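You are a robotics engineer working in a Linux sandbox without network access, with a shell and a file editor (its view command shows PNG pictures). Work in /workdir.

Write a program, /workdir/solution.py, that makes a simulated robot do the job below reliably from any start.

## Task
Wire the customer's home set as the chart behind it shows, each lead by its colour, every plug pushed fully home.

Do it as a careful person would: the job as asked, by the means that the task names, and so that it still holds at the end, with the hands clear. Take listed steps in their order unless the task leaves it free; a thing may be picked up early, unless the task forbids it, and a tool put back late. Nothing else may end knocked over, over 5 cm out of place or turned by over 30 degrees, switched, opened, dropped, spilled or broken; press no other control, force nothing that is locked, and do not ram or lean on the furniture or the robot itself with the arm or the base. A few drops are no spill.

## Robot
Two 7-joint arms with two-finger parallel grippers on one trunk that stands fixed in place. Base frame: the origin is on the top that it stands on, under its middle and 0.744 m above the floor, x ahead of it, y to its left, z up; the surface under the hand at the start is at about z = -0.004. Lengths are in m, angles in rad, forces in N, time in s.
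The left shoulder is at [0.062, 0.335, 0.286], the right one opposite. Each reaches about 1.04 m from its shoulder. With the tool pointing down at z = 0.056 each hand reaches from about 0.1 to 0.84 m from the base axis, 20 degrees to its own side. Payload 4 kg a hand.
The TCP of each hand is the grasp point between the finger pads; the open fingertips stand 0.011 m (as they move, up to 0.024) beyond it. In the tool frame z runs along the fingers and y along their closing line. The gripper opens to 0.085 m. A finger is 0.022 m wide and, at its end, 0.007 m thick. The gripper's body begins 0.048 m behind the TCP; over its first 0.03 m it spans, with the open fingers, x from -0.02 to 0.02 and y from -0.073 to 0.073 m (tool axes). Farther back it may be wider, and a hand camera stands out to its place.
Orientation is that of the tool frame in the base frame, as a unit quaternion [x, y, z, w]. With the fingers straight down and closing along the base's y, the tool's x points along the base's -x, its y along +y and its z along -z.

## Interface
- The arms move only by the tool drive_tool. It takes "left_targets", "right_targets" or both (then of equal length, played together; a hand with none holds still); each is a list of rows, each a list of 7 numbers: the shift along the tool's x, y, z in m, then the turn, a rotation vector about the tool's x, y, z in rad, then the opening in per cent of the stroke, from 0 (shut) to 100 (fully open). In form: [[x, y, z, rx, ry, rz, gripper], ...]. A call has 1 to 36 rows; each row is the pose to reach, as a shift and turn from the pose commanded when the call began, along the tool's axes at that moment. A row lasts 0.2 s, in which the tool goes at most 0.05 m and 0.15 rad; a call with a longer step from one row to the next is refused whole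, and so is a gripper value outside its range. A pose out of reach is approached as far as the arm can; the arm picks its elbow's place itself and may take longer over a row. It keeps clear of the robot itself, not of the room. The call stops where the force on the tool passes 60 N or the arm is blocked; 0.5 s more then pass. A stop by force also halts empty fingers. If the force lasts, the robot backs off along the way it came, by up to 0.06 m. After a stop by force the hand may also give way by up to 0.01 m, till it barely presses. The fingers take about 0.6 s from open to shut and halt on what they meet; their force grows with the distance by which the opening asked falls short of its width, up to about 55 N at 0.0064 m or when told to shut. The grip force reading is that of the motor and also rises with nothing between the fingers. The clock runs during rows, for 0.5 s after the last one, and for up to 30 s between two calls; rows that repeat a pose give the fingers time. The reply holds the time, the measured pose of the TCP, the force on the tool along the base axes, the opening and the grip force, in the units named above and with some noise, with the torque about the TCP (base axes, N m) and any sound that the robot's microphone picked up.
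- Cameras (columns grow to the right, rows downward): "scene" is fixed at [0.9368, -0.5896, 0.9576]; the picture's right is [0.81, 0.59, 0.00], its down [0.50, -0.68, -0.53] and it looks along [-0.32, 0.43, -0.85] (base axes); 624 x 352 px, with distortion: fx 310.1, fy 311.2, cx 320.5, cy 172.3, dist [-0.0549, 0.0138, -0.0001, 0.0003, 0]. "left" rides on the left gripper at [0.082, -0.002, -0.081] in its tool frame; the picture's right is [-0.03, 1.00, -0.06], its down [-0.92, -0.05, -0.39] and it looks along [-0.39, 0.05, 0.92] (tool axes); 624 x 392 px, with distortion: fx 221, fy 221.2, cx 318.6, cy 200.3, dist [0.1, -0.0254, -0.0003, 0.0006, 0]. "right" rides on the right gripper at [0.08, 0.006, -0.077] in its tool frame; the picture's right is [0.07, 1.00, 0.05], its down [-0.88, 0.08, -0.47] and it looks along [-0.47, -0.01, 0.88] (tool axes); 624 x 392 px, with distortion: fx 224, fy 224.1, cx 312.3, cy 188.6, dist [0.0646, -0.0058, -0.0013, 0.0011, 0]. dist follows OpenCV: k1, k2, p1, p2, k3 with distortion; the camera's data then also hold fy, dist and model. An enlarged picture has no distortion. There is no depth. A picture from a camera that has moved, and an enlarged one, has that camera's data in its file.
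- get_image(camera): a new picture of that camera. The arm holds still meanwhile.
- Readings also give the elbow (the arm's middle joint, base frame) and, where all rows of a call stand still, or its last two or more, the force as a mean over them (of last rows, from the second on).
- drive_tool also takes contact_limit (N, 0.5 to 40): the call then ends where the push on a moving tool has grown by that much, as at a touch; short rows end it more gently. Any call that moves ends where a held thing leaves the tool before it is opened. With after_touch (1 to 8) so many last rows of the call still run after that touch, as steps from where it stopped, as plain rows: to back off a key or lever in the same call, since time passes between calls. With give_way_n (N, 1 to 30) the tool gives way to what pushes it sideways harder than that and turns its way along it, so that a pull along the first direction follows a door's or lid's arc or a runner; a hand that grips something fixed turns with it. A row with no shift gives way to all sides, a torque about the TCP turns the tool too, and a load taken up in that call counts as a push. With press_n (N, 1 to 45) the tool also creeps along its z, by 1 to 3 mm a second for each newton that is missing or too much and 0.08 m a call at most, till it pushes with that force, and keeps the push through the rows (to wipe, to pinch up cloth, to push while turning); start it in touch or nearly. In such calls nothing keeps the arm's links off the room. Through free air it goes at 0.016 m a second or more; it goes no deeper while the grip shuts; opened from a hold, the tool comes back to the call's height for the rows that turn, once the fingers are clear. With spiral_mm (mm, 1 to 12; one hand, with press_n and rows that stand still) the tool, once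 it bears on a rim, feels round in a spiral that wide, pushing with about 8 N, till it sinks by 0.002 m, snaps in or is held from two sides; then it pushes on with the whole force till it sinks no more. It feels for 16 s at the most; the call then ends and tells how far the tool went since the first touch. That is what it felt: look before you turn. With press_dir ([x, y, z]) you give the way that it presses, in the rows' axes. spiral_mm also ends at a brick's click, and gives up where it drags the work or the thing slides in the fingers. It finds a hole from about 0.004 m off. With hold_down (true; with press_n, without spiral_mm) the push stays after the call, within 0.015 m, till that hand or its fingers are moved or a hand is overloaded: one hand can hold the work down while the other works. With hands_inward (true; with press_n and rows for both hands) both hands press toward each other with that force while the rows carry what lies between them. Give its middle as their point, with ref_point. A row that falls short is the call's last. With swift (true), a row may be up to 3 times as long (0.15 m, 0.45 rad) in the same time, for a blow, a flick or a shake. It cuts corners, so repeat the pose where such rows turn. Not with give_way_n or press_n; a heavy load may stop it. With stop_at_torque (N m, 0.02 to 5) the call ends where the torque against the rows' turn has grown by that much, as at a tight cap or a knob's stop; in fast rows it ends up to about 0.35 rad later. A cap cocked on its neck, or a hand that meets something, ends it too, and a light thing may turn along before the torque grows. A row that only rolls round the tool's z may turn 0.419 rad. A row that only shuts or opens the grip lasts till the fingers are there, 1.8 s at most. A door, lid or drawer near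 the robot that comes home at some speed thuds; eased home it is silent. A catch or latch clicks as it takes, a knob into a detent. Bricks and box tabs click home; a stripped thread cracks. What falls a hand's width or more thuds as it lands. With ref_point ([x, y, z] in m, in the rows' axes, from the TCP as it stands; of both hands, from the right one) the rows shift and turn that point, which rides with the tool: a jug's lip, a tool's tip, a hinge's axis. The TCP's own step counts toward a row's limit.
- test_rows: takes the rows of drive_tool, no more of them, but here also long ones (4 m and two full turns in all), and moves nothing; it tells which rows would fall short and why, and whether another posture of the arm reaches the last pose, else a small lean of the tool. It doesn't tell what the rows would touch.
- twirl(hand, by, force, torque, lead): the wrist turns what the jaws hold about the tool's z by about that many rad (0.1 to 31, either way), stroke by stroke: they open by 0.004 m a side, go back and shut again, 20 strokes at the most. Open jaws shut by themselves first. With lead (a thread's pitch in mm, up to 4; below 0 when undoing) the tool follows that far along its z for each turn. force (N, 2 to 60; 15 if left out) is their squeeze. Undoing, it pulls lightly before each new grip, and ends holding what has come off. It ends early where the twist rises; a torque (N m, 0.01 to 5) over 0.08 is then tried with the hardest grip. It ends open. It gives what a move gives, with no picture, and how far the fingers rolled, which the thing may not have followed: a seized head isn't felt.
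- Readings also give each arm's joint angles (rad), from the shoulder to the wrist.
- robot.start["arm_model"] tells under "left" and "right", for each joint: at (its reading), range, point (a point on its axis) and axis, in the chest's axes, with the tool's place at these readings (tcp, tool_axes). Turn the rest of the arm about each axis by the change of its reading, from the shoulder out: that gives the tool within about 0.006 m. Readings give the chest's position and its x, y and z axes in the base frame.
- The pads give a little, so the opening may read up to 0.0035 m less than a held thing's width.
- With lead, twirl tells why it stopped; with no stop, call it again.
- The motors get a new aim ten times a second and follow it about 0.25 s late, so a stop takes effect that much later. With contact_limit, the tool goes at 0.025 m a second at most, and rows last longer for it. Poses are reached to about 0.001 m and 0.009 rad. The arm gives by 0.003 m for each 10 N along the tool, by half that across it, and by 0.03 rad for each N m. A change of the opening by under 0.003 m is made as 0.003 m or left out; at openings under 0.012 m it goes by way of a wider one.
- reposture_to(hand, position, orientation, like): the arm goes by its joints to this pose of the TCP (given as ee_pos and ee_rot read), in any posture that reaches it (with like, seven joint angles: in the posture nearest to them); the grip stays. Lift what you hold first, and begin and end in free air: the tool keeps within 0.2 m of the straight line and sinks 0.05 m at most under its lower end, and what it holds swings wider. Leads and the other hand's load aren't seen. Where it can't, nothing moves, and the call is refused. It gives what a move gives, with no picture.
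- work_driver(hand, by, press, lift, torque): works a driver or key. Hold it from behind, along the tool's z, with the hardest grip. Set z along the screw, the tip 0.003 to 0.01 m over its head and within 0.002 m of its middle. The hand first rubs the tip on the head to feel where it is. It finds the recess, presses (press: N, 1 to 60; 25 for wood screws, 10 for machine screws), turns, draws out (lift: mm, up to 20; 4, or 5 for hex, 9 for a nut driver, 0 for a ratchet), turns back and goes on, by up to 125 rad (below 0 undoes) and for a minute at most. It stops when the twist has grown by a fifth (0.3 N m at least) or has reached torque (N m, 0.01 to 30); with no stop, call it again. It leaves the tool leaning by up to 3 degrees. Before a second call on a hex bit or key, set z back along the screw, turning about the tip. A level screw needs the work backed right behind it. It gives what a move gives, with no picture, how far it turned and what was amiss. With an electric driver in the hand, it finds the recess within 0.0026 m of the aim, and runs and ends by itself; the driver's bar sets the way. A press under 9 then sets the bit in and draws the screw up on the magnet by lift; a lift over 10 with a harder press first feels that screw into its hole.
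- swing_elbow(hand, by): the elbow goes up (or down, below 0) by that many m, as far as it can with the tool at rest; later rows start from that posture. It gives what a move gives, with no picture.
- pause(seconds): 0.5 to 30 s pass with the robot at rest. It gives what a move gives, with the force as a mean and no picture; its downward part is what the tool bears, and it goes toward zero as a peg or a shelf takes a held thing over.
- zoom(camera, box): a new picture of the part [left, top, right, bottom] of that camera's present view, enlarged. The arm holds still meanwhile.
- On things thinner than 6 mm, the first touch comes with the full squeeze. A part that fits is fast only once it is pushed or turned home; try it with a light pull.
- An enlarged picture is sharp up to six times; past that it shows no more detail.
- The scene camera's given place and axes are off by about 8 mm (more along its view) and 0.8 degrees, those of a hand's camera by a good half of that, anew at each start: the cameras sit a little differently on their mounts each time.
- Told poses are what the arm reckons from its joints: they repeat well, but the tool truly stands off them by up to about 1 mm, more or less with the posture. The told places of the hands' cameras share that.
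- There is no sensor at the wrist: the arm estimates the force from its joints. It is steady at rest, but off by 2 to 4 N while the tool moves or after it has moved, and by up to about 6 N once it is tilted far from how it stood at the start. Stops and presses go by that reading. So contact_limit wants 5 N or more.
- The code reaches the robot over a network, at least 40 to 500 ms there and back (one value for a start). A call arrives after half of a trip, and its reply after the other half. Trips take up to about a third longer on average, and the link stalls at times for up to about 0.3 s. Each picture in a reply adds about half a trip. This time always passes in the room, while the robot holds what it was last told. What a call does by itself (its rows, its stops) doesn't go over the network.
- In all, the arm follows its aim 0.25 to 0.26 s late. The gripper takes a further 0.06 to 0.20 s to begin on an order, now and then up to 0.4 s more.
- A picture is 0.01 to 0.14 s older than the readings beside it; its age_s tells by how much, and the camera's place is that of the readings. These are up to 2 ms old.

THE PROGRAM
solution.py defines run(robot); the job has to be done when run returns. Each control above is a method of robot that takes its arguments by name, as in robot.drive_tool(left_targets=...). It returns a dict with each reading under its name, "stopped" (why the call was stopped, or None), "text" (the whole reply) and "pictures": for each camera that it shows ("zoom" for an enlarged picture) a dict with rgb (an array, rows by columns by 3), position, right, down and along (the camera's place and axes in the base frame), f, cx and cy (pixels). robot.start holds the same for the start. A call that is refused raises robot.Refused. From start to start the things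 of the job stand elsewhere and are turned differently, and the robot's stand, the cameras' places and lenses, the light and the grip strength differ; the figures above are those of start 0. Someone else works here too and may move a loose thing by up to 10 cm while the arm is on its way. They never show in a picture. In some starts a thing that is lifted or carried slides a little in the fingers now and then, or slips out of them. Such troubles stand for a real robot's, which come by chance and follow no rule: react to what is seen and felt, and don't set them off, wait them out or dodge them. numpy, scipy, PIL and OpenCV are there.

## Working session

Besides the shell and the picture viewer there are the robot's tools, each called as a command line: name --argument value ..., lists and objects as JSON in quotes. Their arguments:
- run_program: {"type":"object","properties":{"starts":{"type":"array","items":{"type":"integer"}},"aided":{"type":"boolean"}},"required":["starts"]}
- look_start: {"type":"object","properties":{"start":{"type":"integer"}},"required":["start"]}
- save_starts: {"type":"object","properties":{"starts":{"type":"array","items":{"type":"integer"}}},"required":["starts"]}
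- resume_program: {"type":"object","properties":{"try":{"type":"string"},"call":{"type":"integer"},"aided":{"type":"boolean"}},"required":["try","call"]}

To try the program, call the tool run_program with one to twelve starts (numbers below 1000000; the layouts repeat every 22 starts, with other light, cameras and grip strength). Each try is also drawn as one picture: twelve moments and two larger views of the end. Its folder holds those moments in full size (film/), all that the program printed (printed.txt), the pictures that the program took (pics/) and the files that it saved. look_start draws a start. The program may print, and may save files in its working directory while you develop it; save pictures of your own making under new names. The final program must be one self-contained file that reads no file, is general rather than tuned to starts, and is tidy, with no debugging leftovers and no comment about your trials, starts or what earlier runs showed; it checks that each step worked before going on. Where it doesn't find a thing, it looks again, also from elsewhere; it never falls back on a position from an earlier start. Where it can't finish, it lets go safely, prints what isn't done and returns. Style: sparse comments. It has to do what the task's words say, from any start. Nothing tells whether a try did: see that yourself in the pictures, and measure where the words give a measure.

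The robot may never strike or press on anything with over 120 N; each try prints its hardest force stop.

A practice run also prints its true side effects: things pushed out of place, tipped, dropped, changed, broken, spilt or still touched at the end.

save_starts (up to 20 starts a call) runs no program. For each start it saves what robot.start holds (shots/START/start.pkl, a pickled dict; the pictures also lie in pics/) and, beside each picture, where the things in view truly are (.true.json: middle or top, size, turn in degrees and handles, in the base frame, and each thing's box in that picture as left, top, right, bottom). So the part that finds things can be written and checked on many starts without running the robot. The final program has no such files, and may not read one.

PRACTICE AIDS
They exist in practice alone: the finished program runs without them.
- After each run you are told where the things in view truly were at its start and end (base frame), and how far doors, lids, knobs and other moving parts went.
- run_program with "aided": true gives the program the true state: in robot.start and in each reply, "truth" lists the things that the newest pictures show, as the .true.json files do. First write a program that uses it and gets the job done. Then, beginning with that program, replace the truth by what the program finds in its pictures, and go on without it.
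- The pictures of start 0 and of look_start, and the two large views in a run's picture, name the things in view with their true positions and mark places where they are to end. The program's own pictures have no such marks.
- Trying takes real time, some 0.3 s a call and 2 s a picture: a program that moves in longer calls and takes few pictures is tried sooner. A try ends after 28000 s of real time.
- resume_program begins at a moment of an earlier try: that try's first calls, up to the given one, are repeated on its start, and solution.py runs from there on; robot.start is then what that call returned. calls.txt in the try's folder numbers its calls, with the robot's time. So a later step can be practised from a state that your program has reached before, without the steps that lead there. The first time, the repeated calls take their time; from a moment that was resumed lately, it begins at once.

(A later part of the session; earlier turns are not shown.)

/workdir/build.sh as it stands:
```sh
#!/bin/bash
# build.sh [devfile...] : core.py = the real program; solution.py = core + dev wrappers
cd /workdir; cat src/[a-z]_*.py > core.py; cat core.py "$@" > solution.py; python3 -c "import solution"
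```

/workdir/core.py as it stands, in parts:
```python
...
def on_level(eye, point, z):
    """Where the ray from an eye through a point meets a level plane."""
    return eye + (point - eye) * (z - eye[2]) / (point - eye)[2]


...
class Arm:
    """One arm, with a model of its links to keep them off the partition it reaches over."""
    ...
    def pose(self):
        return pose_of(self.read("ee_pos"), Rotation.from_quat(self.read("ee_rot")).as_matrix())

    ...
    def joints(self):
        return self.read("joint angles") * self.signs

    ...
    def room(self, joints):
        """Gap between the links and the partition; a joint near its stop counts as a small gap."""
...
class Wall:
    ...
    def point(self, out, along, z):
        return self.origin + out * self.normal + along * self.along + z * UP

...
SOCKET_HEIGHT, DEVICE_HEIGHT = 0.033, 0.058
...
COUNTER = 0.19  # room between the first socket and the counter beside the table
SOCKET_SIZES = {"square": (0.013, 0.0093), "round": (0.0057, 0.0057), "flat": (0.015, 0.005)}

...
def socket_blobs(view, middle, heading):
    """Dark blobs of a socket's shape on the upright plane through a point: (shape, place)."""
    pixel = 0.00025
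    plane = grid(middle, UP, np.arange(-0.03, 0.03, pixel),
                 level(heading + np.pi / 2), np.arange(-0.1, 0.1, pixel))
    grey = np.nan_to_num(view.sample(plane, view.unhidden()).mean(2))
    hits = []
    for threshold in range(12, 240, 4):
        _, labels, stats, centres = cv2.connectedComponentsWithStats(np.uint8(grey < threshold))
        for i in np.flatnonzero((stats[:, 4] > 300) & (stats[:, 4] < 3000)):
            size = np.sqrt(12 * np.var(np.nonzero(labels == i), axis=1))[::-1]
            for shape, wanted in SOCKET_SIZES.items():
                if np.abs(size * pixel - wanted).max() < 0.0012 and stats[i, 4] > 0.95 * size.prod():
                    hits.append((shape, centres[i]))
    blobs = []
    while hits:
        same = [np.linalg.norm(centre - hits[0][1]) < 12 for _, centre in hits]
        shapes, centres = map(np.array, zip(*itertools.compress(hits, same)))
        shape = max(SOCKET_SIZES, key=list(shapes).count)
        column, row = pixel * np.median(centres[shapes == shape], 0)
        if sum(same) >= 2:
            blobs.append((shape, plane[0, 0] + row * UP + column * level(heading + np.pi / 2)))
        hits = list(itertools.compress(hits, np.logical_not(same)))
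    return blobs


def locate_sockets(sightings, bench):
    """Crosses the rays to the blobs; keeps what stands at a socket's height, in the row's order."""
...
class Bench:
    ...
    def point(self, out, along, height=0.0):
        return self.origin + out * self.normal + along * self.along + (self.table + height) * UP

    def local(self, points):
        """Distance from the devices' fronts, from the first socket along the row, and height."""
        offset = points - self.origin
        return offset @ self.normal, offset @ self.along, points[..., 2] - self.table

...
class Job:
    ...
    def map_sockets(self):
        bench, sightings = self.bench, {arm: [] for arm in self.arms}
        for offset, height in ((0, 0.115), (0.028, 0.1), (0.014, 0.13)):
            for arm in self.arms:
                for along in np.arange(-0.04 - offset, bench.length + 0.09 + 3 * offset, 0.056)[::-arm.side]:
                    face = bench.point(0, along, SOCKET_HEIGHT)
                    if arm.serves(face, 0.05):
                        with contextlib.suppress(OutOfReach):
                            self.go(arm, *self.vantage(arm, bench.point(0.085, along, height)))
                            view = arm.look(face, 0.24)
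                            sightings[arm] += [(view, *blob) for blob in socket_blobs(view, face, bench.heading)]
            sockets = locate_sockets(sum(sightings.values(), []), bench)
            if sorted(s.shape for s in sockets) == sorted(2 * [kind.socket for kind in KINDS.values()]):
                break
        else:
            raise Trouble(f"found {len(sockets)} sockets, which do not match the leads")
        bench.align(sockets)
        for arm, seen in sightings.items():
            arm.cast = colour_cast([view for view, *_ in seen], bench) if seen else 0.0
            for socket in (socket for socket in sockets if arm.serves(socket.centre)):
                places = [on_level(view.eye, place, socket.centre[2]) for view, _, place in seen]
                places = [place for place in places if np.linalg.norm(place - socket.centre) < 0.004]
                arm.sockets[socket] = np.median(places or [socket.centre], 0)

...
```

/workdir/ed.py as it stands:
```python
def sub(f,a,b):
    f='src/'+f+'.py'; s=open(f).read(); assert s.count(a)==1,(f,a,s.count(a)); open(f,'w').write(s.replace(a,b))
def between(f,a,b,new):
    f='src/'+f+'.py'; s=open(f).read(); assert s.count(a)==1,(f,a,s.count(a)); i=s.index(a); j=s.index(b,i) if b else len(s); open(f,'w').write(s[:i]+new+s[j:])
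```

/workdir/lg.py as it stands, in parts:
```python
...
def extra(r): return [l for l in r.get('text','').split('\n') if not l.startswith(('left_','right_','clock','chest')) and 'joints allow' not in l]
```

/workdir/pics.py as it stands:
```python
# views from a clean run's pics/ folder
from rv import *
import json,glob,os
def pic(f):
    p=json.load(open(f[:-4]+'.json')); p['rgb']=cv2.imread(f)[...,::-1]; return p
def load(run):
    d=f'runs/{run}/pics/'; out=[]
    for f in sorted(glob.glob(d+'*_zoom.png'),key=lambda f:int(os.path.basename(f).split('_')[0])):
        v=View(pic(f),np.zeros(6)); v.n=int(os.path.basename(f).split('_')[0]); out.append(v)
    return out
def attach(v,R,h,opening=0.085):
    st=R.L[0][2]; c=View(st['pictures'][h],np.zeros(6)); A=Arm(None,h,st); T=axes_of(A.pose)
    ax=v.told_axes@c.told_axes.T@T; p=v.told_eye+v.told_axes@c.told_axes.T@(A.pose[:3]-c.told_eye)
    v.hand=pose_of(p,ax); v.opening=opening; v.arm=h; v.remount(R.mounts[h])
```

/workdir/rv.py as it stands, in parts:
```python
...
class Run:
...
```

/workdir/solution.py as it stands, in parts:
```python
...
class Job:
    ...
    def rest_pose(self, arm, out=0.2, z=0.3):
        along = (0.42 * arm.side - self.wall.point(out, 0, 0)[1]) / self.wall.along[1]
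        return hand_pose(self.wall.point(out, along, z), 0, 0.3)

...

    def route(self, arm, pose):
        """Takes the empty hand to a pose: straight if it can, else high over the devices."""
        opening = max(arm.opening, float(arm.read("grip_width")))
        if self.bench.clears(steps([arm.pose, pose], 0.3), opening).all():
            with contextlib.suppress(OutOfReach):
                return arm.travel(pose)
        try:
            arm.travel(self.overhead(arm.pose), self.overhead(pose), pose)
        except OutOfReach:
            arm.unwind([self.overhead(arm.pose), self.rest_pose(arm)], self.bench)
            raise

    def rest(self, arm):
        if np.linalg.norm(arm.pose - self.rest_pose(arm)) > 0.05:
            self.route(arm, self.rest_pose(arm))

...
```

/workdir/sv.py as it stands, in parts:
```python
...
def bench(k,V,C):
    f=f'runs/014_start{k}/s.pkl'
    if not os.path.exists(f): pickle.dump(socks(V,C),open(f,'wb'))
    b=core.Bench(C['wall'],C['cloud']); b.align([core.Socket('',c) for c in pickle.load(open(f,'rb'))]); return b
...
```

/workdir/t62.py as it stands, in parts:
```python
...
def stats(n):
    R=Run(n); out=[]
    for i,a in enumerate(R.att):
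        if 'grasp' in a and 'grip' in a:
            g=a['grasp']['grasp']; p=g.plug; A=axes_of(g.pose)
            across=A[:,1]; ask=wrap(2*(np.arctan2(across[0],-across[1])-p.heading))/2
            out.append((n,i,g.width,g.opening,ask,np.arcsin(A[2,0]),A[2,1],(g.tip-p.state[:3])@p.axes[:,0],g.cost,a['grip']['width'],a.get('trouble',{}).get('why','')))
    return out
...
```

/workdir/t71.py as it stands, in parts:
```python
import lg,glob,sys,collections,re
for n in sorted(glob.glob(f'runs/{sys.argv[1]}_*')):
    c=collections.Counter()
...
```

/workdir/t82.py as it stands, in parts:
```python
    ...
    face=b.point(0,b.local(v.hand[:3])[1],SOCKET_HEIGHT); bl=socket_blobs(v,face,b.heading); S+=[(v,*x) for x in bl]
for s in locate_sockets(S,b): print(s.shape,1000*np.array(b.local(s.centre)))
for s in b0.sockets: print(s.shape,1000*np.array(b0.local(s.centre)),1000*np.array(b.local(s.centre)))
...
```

```bash
cd /workdir && python - <<'E'
from ed import *
sub('e_socket','{"square": (0.013, 0.0093), "round": (0.0057, 0.0057), "flat": (0.015, 0.005)}','{"square": (0.0123, 0.0083), "round": (0.0053, 0.0053), "flat": (0.0142, 0.0049)}')
sub('e_socket','''(stats[:, 4] > 300)''','''(stats[:, 4] > 240)''')
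sub('e_socket','''if np.abs(size * pixel - wanted).max() < 0.0012 and stats''','''if np.allclose(size * pixel, wanted, rtol=0.09, atol=0.0006) and stats''')
sub('e_socket','if sum(same) >= 2:','if sum(same) >= 4:')
sub('j_job','(0.028, 0.1), (0.014, 0.13))','(0.028, 0.1), (0.042, 0.13))')
sub('j_job','bench.length + 0.09 + 3 * offset','bench.length + 0.09 + 2 * offset')
E
./build.sh devlog.py
cat > t85.py <<'E'
from t84 import *
D={d[0]:d for d in pickle.load(open('v/socksz.pkl','rb'))}
def two(n):
    cv2.setNumThreads(1)
    R=Run(n); b=D[n][2]; T=np.array([s.centre for s in R.bench.sockets]); res=[]; o=b.origin.copy()
    for err in (None,-0.008,0.012):
        if err is not None: b.origin=o+b.normal*((T.mean(0)-o)@b.normal-err)
        S=[]; last='left'; msg=[]
        V=[v for v in R.views if v.hand[2]<0.2]
        for v,nx in zip(V,V[1:]+[None]):
            face=b.point(0,b.local(v.hand[:3])[1],SOCKET_HEIGHT); S+=[(v,*x) for x in socket_blobs(v,face,b.heading)]
            if nx is None or v.arm=='right' and nx.arm=='left':
                F=locate_sockets(S,b); ok=[s.shape for s in F]==[s.shape for s in R.bench.sockets]
                msg.append('ok%.2f'%(1000*np.abs([s.centre for s in F]-T).max()) if ok else 'BAD%d'%len(F))
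        false=sum(np.linalg.norm(on_level(v.eye,p,T[0,2])-T,axis=1).min()>0.004 for v,_,p in S)
        res.append(' '.join(msg)+f' n{len(S)} f{false}')
    return n+'  '+' | '.join(res)
if __name__=='__main__':
    for l in Pool(2).imap(two,list(D)): print(l,flush=True)
E
time timeout 570 python t85.py
```

```text
019_start22  ok0.41 n46 f0 | ok0.41 n46 f0 | ok0.03 n46 f1
019_start23  ok0.02 n42 f0 | ok0.16 n47 f7 | ok0.15 n40 f0
019_start24  ok0.20 n45 f0 | ok0.21 n47 f2 | ok0.19 n47 f2
019_start25  ok0.02 n46 f0 | ok0.44 n45 f2 | ok0.38 n45 f0
019_start28  ok0.02 n47 f0 | ok0.03 n50 f3 | ok0.06 n47 f0
019_start29  ok0.02 n48 f0 | ok0.01 n57 f9 | ok0.03 n50 f2
019_start31  ok0.03 n45 f0 | ok0.02 n48 f3 | ok0.14 n44 f0
019_start32  ok0.27 n47 f0 | ok0.27 n53 f6 | ok0.28 n47 f0
019_start37  ok0.02 n42 f0 | ok0.01 n42 f0 | ok0.02 n42 f0
019_start42  ok0.01 n46 f0 | ok0.19 n46 f1 | ok0.02 n49 f3
019_start43  ok0.16 n41 f0 | ok0.15 n40 f0 | ok0.18 n43 f2
020_start44  ok0.02 n45 f0 | ok0.02 n47 f2 | ok0.24 n46 f0
020_start48  ok0.30 n48 f0 | ok0.34 n48 f0 | ok0.34 n48 f0
020_start50  ok0.02 n47 f0 | ok0.01 n48 f1 | ok0.54 n46 f0
020_start51  ok0.02 n44 f0 | ok0.03 n46 f2 | ok0.02 n45 f1
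020_start53  ok0.14 n47 f0 | ok0.28 n52 f8 | ok0.30 n43 f0
020_start54  ok0.02 n45 f0 | ok0.02 n47 f2 | ok0.03 n48 f3
020_start55  ok0.02 n42 f0 | ok0.03 n43 f1 | ok0.11 n46 f4
020_start56  ok0.01 n42 f0 | ok0.01 n42 f0 | ok0.04 n42 f0
020_start59  ok0.02 n38 f0 | ok0.02 n38 f0 | ok0.03 n38 f0
020_start64  ok0.04 n45 f1 | ok0.03 n44 f0 | ok0.03 n45 f1
020_start65  ok0.02 n39 f0 | ok0.01 n39 f0 | ok0.06 n40 f2
021_start66  ok0.03 n42 f0 | ok0.02 n44 f2 | ok0.03 n42 f0
021_start67  ok0.01 n46 f0 | ok0.01 n48 f2 | ok0.83 n47 f3
021_start68  ok0.03 n44 f0 | ok0.01 n51 f7 | ok0.03 n44 f0
021_start69  ok0.10 n48 f0 | ok0.26 n47 f1 | ok0.28 n47 f1
021_start71  ok0.03 n45 f0 | ok0.02 n45 f0 | ok0.02 n45 f0
021_start74  ok0.02 n43 f0 | ok0.02 n43 f0 | ok0.12 n46 f2
021_start76  ok0.02 n46 f0 | ok0.01 n47 f1 | ok0.22 n50 f3
021_start79  ok0.02 n39 f0 | ok0.02 n39 f0 | ok0.02 n39 f0
021_start80  BAD11 ok0.02 n91 f1 | BAD11 ok0.34 n88 f0 | BAD11 ok0.47 n88 f1
021_start86  ok0.06 n46 f0 | ok0.05 n46 f0 | ok0.06 n48 f2
022_start15  ok0.03 n40 f0 | ok0.04 n40 f0 | ok0.17 n37 f0
022_start2  ok0.02 n46 f0 | ok0.01 n50 f4 | ok0.05 n46 f1
022_start21  ok0.09 n48 f0 | ok0.06 n46 f0 | ok0.14 n47 f2
022_start7  ok0.02 n48 f0 | ok0.01 n49 f1 | ok0.02 n50 f2
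024_start101  BAD11 ok0.05 n77 f0 | BAD11 ok0.03 n76 f0 | BAD11 ok0.15 n78 f4
024_start103  ok0.01 n40 f0 | ok0.05 n40 f0 | ok0.16 n39 f0
024_start104  BAD11 ok0.01 n82 f0 | BAD11 ok0.07 n85 f3 | BAD11 ok0.10 n81 f2
024_start105  ok0.02 n46 f0 | ok0.16 n44 f0 | ok0.34 n47 f2
024_start109  ok0.02 n44 f2 | ok0.14 n41 f0 | ok0.19 n42 f2
024_start89  ok0.03 n42 f0 | ok0.03 n44 f2 | ok0.16 n46 f4
024_start90  ok0.02 n46 f0 | ok0.03 n47 f1 | ok0.04 n48 f2
024_start95  ok0.04 n47 f0 | ok0.05 n50 f3 | ok0.05 n47 f0
024_start96  ok0.03 n43 f0 | ok0.02 n47 f4 | ok0.01 n45 f2
024_start98  ok0.24 n47 f0 | ok0.22 n48 f1 | ok0.22 n52 f5
025_start122  ok0.06 n41 f0 | ok0.02 n41 f0 | ok0.13 n40 f0
025_start123  BAD11 ok0.03 n84 f0 | BAD11 ok0.05 n82 f0 | BAD11 ok0.06 n83 f2
025_start125  ok0.17 n41 f0 | ok0.16 n41 f0 | ok0.18 n43 f1
025_start128  ok0.03 n43 f0 | ok0.03 n50 f7 | ok0.24 n45 f3
025_start129  ok0.02 n46 f0 | ok0.35 n45 f1 | ok0.38 n43 f1
025_start131  ok0.01 n42 f0 | ok0.28 n41 f0 | ok0.81 n39 f0
026_start132  ok0.20 n44 f0 | ok0.20 n44 f0 | ok0.20 n44 f0
026_start133  ok0.07 n44 f0 | ok0.22 n42 f0 | ok0.22 n42 f0
026_start134  ok0.04 n46 f0 | ok0.03 n48 f2 | ok0.02 n46 f0
026_start135  ok0.03 n46 f0 | ok0.45 n47 f2 | ok0.42 n46 f0
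026_start136  BAD11 ok0.01 n87 f0 | BAD11 ok0.21 n86 f1 | BAD11 ok0.21 n86 f0
026_start137  ok0.01 n44 f0 | ok0.04 n44 f0 | ok0.03 n44 f0
026_start138  ok0.10 n45 f0 | ok0.10 n46 f1 | ok0.11 n45 f0
026_start139  ok0.05 n43 f0 | ok0.05 n43 f0 | ok0.05 n43 f0
026_start140  ok0.18 n44 f0 | ok0.08 n44 f1 | ok0.07 n43 f0
026_start141  ok0.11 n46 f0 | ok0.10 n54 f8 | ok0.10 n46 f0
033_start142  ok0.03 n46 f0 | ok0.03 n54 f8 | ok0.03 n48 f2
033_start143  ok0.12 n43 f1 | ok0.14 n43 f2 | ok0.17 n41 f0
033_start144  ok0.02 n40 f0 | ok0.09 n39 f0 | ok0.27 n39 f0
033_start145  ok0.03 n41 f0 | ok0.04 n41 f0 | ok0.11 n41 f1
033_start146  ok0.02 n43 f0 | ok0.01 n45 f2 | ok0.13 n41 f0
033_start147  ok0.01 n41 f0 | ok0.01 n41 f0 | ok0.09 n42 f2
033_start148  BAD11 BAD11 ok0.01 n135 f2 | BAD11 BAD11 ok0.05 n136 f5 | BAD11 BAD11 ok0.09 n125 f0
033_start150  ok0.03 n40 f0 | ok0.05 n45 f6 | ok0.11 n40 f0
033_start151  ok0.36 n43 f0 | ok0.53 n42 f1 | ok0.53 n43 f2
035_start158  BAD11 ok0.12 n92 f0 | BAD11 ok0.12 n93 f1 | BAD11 ok0.12 n90 f0
real	4m36.696s
user	8m54.504s
sys	0m3.062s
```

```bash
cd /workdir; cat > t86.py <<'E'
from t84 import *
D={d[0]:d for d in pickle.load(open('v/socksz.pkl','rb'))}
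for n in ('021_start80','024_start101','024_start104','025_start123','026_start136','033_start148','035_start158'):
    R=Run(n); b=D[n][2]; T=np.array([s.centre for s in R.bench.sockets]); S=[]
    V=[v for v in R.views if v.hand[2]<0.2]; print(n,'first at',D[n][3][1,0].round(),'last',(D[n][3][1,1]-1000*D[n][4]).round())
    for v,nx in zip(V,V[1:]+[None]):
        face=b.point(0,b.local(v.hand[:3])[1],SOCKET_HEIGHT); S+=[(v,*x) for x in socket_blobs(v,face,b.heading)]
        if nx is None or v.arm=='right' and nx.arm=='left':
            F=np.array([s.centre for s in locate_sockets(S,b)])
            for k,t in enumerate(T):
                if np.linalg.norm(F-t,axis=1).min()>0.003:
                    print('   miss',k,[(u.n,u.arm[0],*np.round(1000*(np.array(b.local(u.hand[:3]))-b.local(t))).astype(int).tolist(),any(s[0] is u and np.linalg.norm(s[2]-t)<0.01 for s in S)) for u in V if u.n<=v.n and abs((u.hand[:3]-t)@b.along)<0.1])
E
python t86.py; python t82.py | sed -n 4,16p
```

```text
021_start80 first at -12.0 last -34.0
   miss 0 [(61, 'r', 84, 29, 83, True), (63, 'r', 83, 85, 82, False)]
024_start101 first at -59.0 last -24.0
   miss 0 [(48, 'r', 82, 24, 83, True), (50, 'r', 83, 82, 84, False)]
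024_start104 first at -16.0 last -3.0
   miss 0 [(59, 'r', 76, 34, 84, False), (61, 'r', 75, 90, 85, False)]
025_start123 first at -57.0 last -37.0
   miss 0 [(47, 'r', 86, 20, 82, True), (49, 'r', 84, 77, 83, False)]
026_start136 first at -10.0 last 1.0
   miss 0 [(59, 'r', 85, 26, 82, True), (61, 'r', 84, 83, 83, False)]
033_start148 first at -65.0 last -6.0
   miss 0 [(51, 'r', 80, 62, 82, True)]
   miss 0 [(51, 'r', 80, 62, 82, True), (107, 'r', 80, 34, 68, True), (109, 'r', 80, 89, 65, False)]
035_start158 first at -11.0 last -38.0
   miss 0 [(62, 'r', 87, 28, 83, True), (64, 'r', 87, 83, 85, False)]
square [ -3.438 -10.467  31.277]
round [-3.458 83.489 31.277]
square [ -3.463 164.357  31.277]
round [ -3.484 203.58   31.277]
square [ -3.413 242.702  31.277]
square [ -3.425 320.771  31.277]
square [ -3.408 365.469  31.277]
square [ -3.412 410.18   31.277]
square [ -3.372 493.415  31.277]
square [ -3.506 577.17   31.277]
flat [ -3.491 625.613  31.277]
flat [ -3.385 723.376  31.277]
square [ 0.447 -0.    33.   ] [ -3.272 -10.297  31.438]
```

```bash
cd /workdir && cat t60.py; cat > t87.py <<'E'
from t84 import *
for n,lo,hi in (('035_start158',52,64),('026_start136',50,61),('024_start104',50,61)):
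    R=Run(n); b=R.bench; print(n)
    for w,r in R.ev:
        if w=='view' and lo<=r.n<=hi: print(r.n,'view',r.arm)
        if w=='call' and lo<=r['n']<=hi:
            h=r['kw'].get('hand') or ('left' if 'left_targets' in r['kw'] else 'right'); A=Arm(None,h,r); A.wall=R.wall
            print(r['n'],r['name'],h,np.round(1000*np.array(b.local(A.pose[:3]))),A.pose[3:],A.joints,'room %.1f'%(1000*A.room(A.joints[None])[0]),lg.extra(r))
E
python t87.py
```

```text
from t17 import *
for R,i in items(sys.argv[1:]):
    a=R.att[i]; j=job(R); b=R.bench; print(R.line(i))
    seen=False
    for w,r in a['ev']:
        if w=='grasp': seen=True
        if not seen: continue
        if w=='call':
            h=r['kw'].get('hand') or ('left' if 'left_targets' in r['kw'] else 'right'); A=Arm(None,h,r); A.wall=R.wall
            print('  ',r['n'],r['name'][:5],h[0],np.round(1000*np.array(b.local(A.pose[:3]))),np.round(A.pose[3:],2),'room %.1f best %.1f'%(1000*A.room(A.joints[None])[0],1000*A.postures(A.pose[None])[1].max()),np.round(A.joints,2),r[h+'_force'],str(r['stopped'])[:30])
        elif w!='view': print('  ',w)
        if w=='trouble': break
035_start158
52 reposture_to left [ 88. 307. 117.] [ 0.038 -0.418  0.084] [-0.827  1.084  0.333  0.796  0.003  0.984 -0.798] room 10.8 []
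53 drive_tool left [ 63. 289. 117.] [ 0.038 -0.418  0.084] [-0.88   1.077  0.344  0.82   0.009  0.984 -0.843] room 9.8 []
54 reposture_to left [ 63. 289. 117.] [ 0.038 -0.418  0.084] [-0.822  1.066  0.176  0.817  0.187  0.991 -0.925] room 7.2 []
55 drive_tool left [ 13. 251. 117.] [ 0.038 -0.418  0.084] [-0.923  1.061  0.195  0.831  0.194  1.012 -1.016] room 7.6 []
56 view left
57 drive_tool left [ 14. 251. 175.] [ 0.015 -0.333  0.043] [-0.857  1.049  0.131  0.634  0.143  1.244 -0.878] room 12.5 []
58 reposture_to left [ 13. 252. 175.] [ 0.015 -0.333  0.043] [-0.908  1.052  0.311  0.641 -0.026  1.239 -0.819] room 14.7 []
59 drive_tool left [ 13. 251. 204.] [ 0.012 -0.293  0.016] [-0.869  1.075  0.286  0.475 -0.044  1.398 -0.77 ] room 9.7 []
60 reposture_to left [-56. 842. 307.] [ 0.004 -0.301 -0.002] [-0.278  0.168  0.63   1.772 -0.236  0.96   0.443] room 23.3 []
61 drive_tool right [ 88.  28. 116.] [ 0.006 -0.092  0.088] [-0.063  0.93  -0.044  1.031  0.056  1.089 -0.201] room 26.4 []
62 view right
63 drive_tool right [ 88.  83. 118.] [ 0.007 -0.104  0.088] [ 0.026  0.901 -0.051  1.087  0.054  1.049 -0.113] room 28.1 []
64 view right
026_start136
50 reposture_to left [ 84. 307. 115.] [ 0.038 -0.418  0.086] [-0.78   1.072  0.175  0.813  0.18   0.976 -0.885] room 2.5 []
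51 drive_tool left [  9. 251. 115.] [ 0.036 -0.42   0.084] [-0.934  1.054  0.206  0.852  0.19   0.997 -1.023] room 7.8 []
52 view left
53 drive_tool left [ 10. 251. 202.] [ 0.009 -0.287  0.022] [-0.834  1.068  0.115  0.489  0.112  1.391 -0.82 ] room 5.2 []
54 reposture_to left [ 10. 251. 203.] [ 0.009 -0.289  0.02 ] [-0.885  1.072  0.347  0.494 -0.103  1.393 -0.761] room 10.3 []
55 reposture_to left [ 10. 251. 202.] [ 0.011 -0.287  0.022] [-0.946  1.093  0.644  0.499 -0.38   1.415 -0.682] room 10.5 []
56 drive_tool left [ 10. 251. 231.] [-0.002 -0.251  0.004] [-0.873  1.124  0.616  0.291 -0.401  1.58  -0.691] room 4.2 []
57 drive_tool left [-53. 842. 306.] [-0.    -0.299 -0.002] [-0.412  0.194  0.803  1.766 -0.297  0.976  0.501] room 23.5 []
58 drive_tool right [ 85.  26. 115.] [ 0.008 -0.098  0.086] [-0.3    0.983  0.517  1.038 -0.461  1.126  0.087] room 26.6 []
59 view right
60 drive_tool right [ 85.  83. 116.] [ 0.008 -0.1    0.086] [-0.211  0.96   0.499  1.079 -0.454  1.101  0.182] room 27.6 []
61 view right
024_start104
50 reposture_to left [ 25. 333. 117.] [ 0.034 -0.42   0.078] [-0.785  1.086  0.04   0.773  0.326  1.025 -0.984] room 11.0 []
51 reposture_to left [ 25. 333. 117.] [ 0.034 -0.42   0.078] [-0.721  1.096 -0.161  0.764  0.531  1.058 -1.063] room -2.8 []
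52 drive_tool left [ -1. 314. 117.] [ 0.034 -0.42   0.078] [-0.771  1.089 -0.148  0.778  0.531  1.065 -1.112] room 5.0 []
53 view left
54 reposture_to left [ -1. 314. 116.] [ 0.034 -0.42   0.078] [-0.827  1.08   0.019  0.785  0.36   1.035 -1.044] room 7.4 []
55 reposture_to left [ -1. 314. 116.] [ 0.034 -0.42   0.078] [-0.876  1.08   0.169  0.791  0.206  1.019 -0.979] room 2.3 []
56 drive_tool left [ -0. 314. 204.] [ 0.009 -0.291  0.018] [-0.787  1.121  0.086  0.368  0.129  1.445 -0.78 ] room 6.5 []
57 drive_tool left [-59. 893. 307.] [-0.002 -0.301  0.   ] [ 0.166  0.239  0.084  1.651 -0.113  0.962  0.297] room 26.5 []
58 drive_tool right [ 76.  34. 117.] [ 0.006 -0.1    0.076] [-0.29   1.047  0.405  0.841 -0.358  1.206 -0.058] room 20.7 []
59 view right
60 drive_tool right [ 75.  90. 118.] [ 0.01  -0.102  0.078] [-0.215  1.012  0.394  0.916 -0.351  1.166  0.033] room 23.0 []
61 view right
```

```bash
cd /workdir && python - <<'E'
from ed import *
sub('j_job','''    def route(self, arm, pose):
''','''    def route(self, arm, pose, insist=False):
''')
sub('j_job','''self.rest_pose(arm)], self.bench)
            raise
''','''self.rest_pose(arm)], self.bench)
            if not insist:
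                raise
            self.route(arm, pose)
''')
sub('j_job','self.route(arm, self.rest_pose(arm))','self.route(arm, self.rest_pose(arm), insist=True)')
E
./build.sh devlog.py; python final.py; md5sum solution.py; rm -rf v/src_036; cp -r src v/src_036
cat > wv.py <<'E'
# wv.py RUN : the last two pictures (final look at the white plugs) of each start -> v/a.png
import glob,sys,os,cv2,numpy as np
ims=[]
for d in sorted(glob.glob(f'runs/{sys.argv[1]}_*')):
    F=sorted(glob.glob(d+'/pics/*_zoom.png'),key=lambda f:int(os.path.basename(f).split('_')[0]))
    N=[int(os.path.basename(f).split('_')[0]) for f in F]; print(d,len(F),N[-4:])
    F=[f for f,n in zip(F,N) if n+1 not in N]
    for f in F[-2:]:
        im=cv2.resize(cv2.imread(f),(312,194)); cv2.putText(im,d.split('start')[1],(4,18),0,0.6,(0,0,255),2); ims.append(im)
while len(ims)%4: ims.append(0*ims[0])
cv2.imwrite('v/a.png',np.vstack([np.hstack(ims[i:i+4]) for i in range(0,len(ims),4)]))
E
python wv.py 034
```

```text
2169 lines
6da6af27b21e995877ed5723290e9118  solution.py
runs/034_start149 216 [791, 793, 795, 797]
runs/034_start152 248 [913, 915, 917, 919]
runs/034_start153 248 [921, 923, 926, 928]
runs/034_start154 291 [1033, 1035, 1037, 1039]
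runs/034_start155 326 [1202, 1204, 1206, 1208]
runs/034_start156 256 [946, 948, 950, 952]
runs/034_start157 232 [845, 849, 851, 853]
runs/034_start158 83 [211, 213, 215, 218]
runs/034_start159 232 [859, 861, 863, 865]
runs/034_start160 291 [1061, 1063, 1065, 1067]
```

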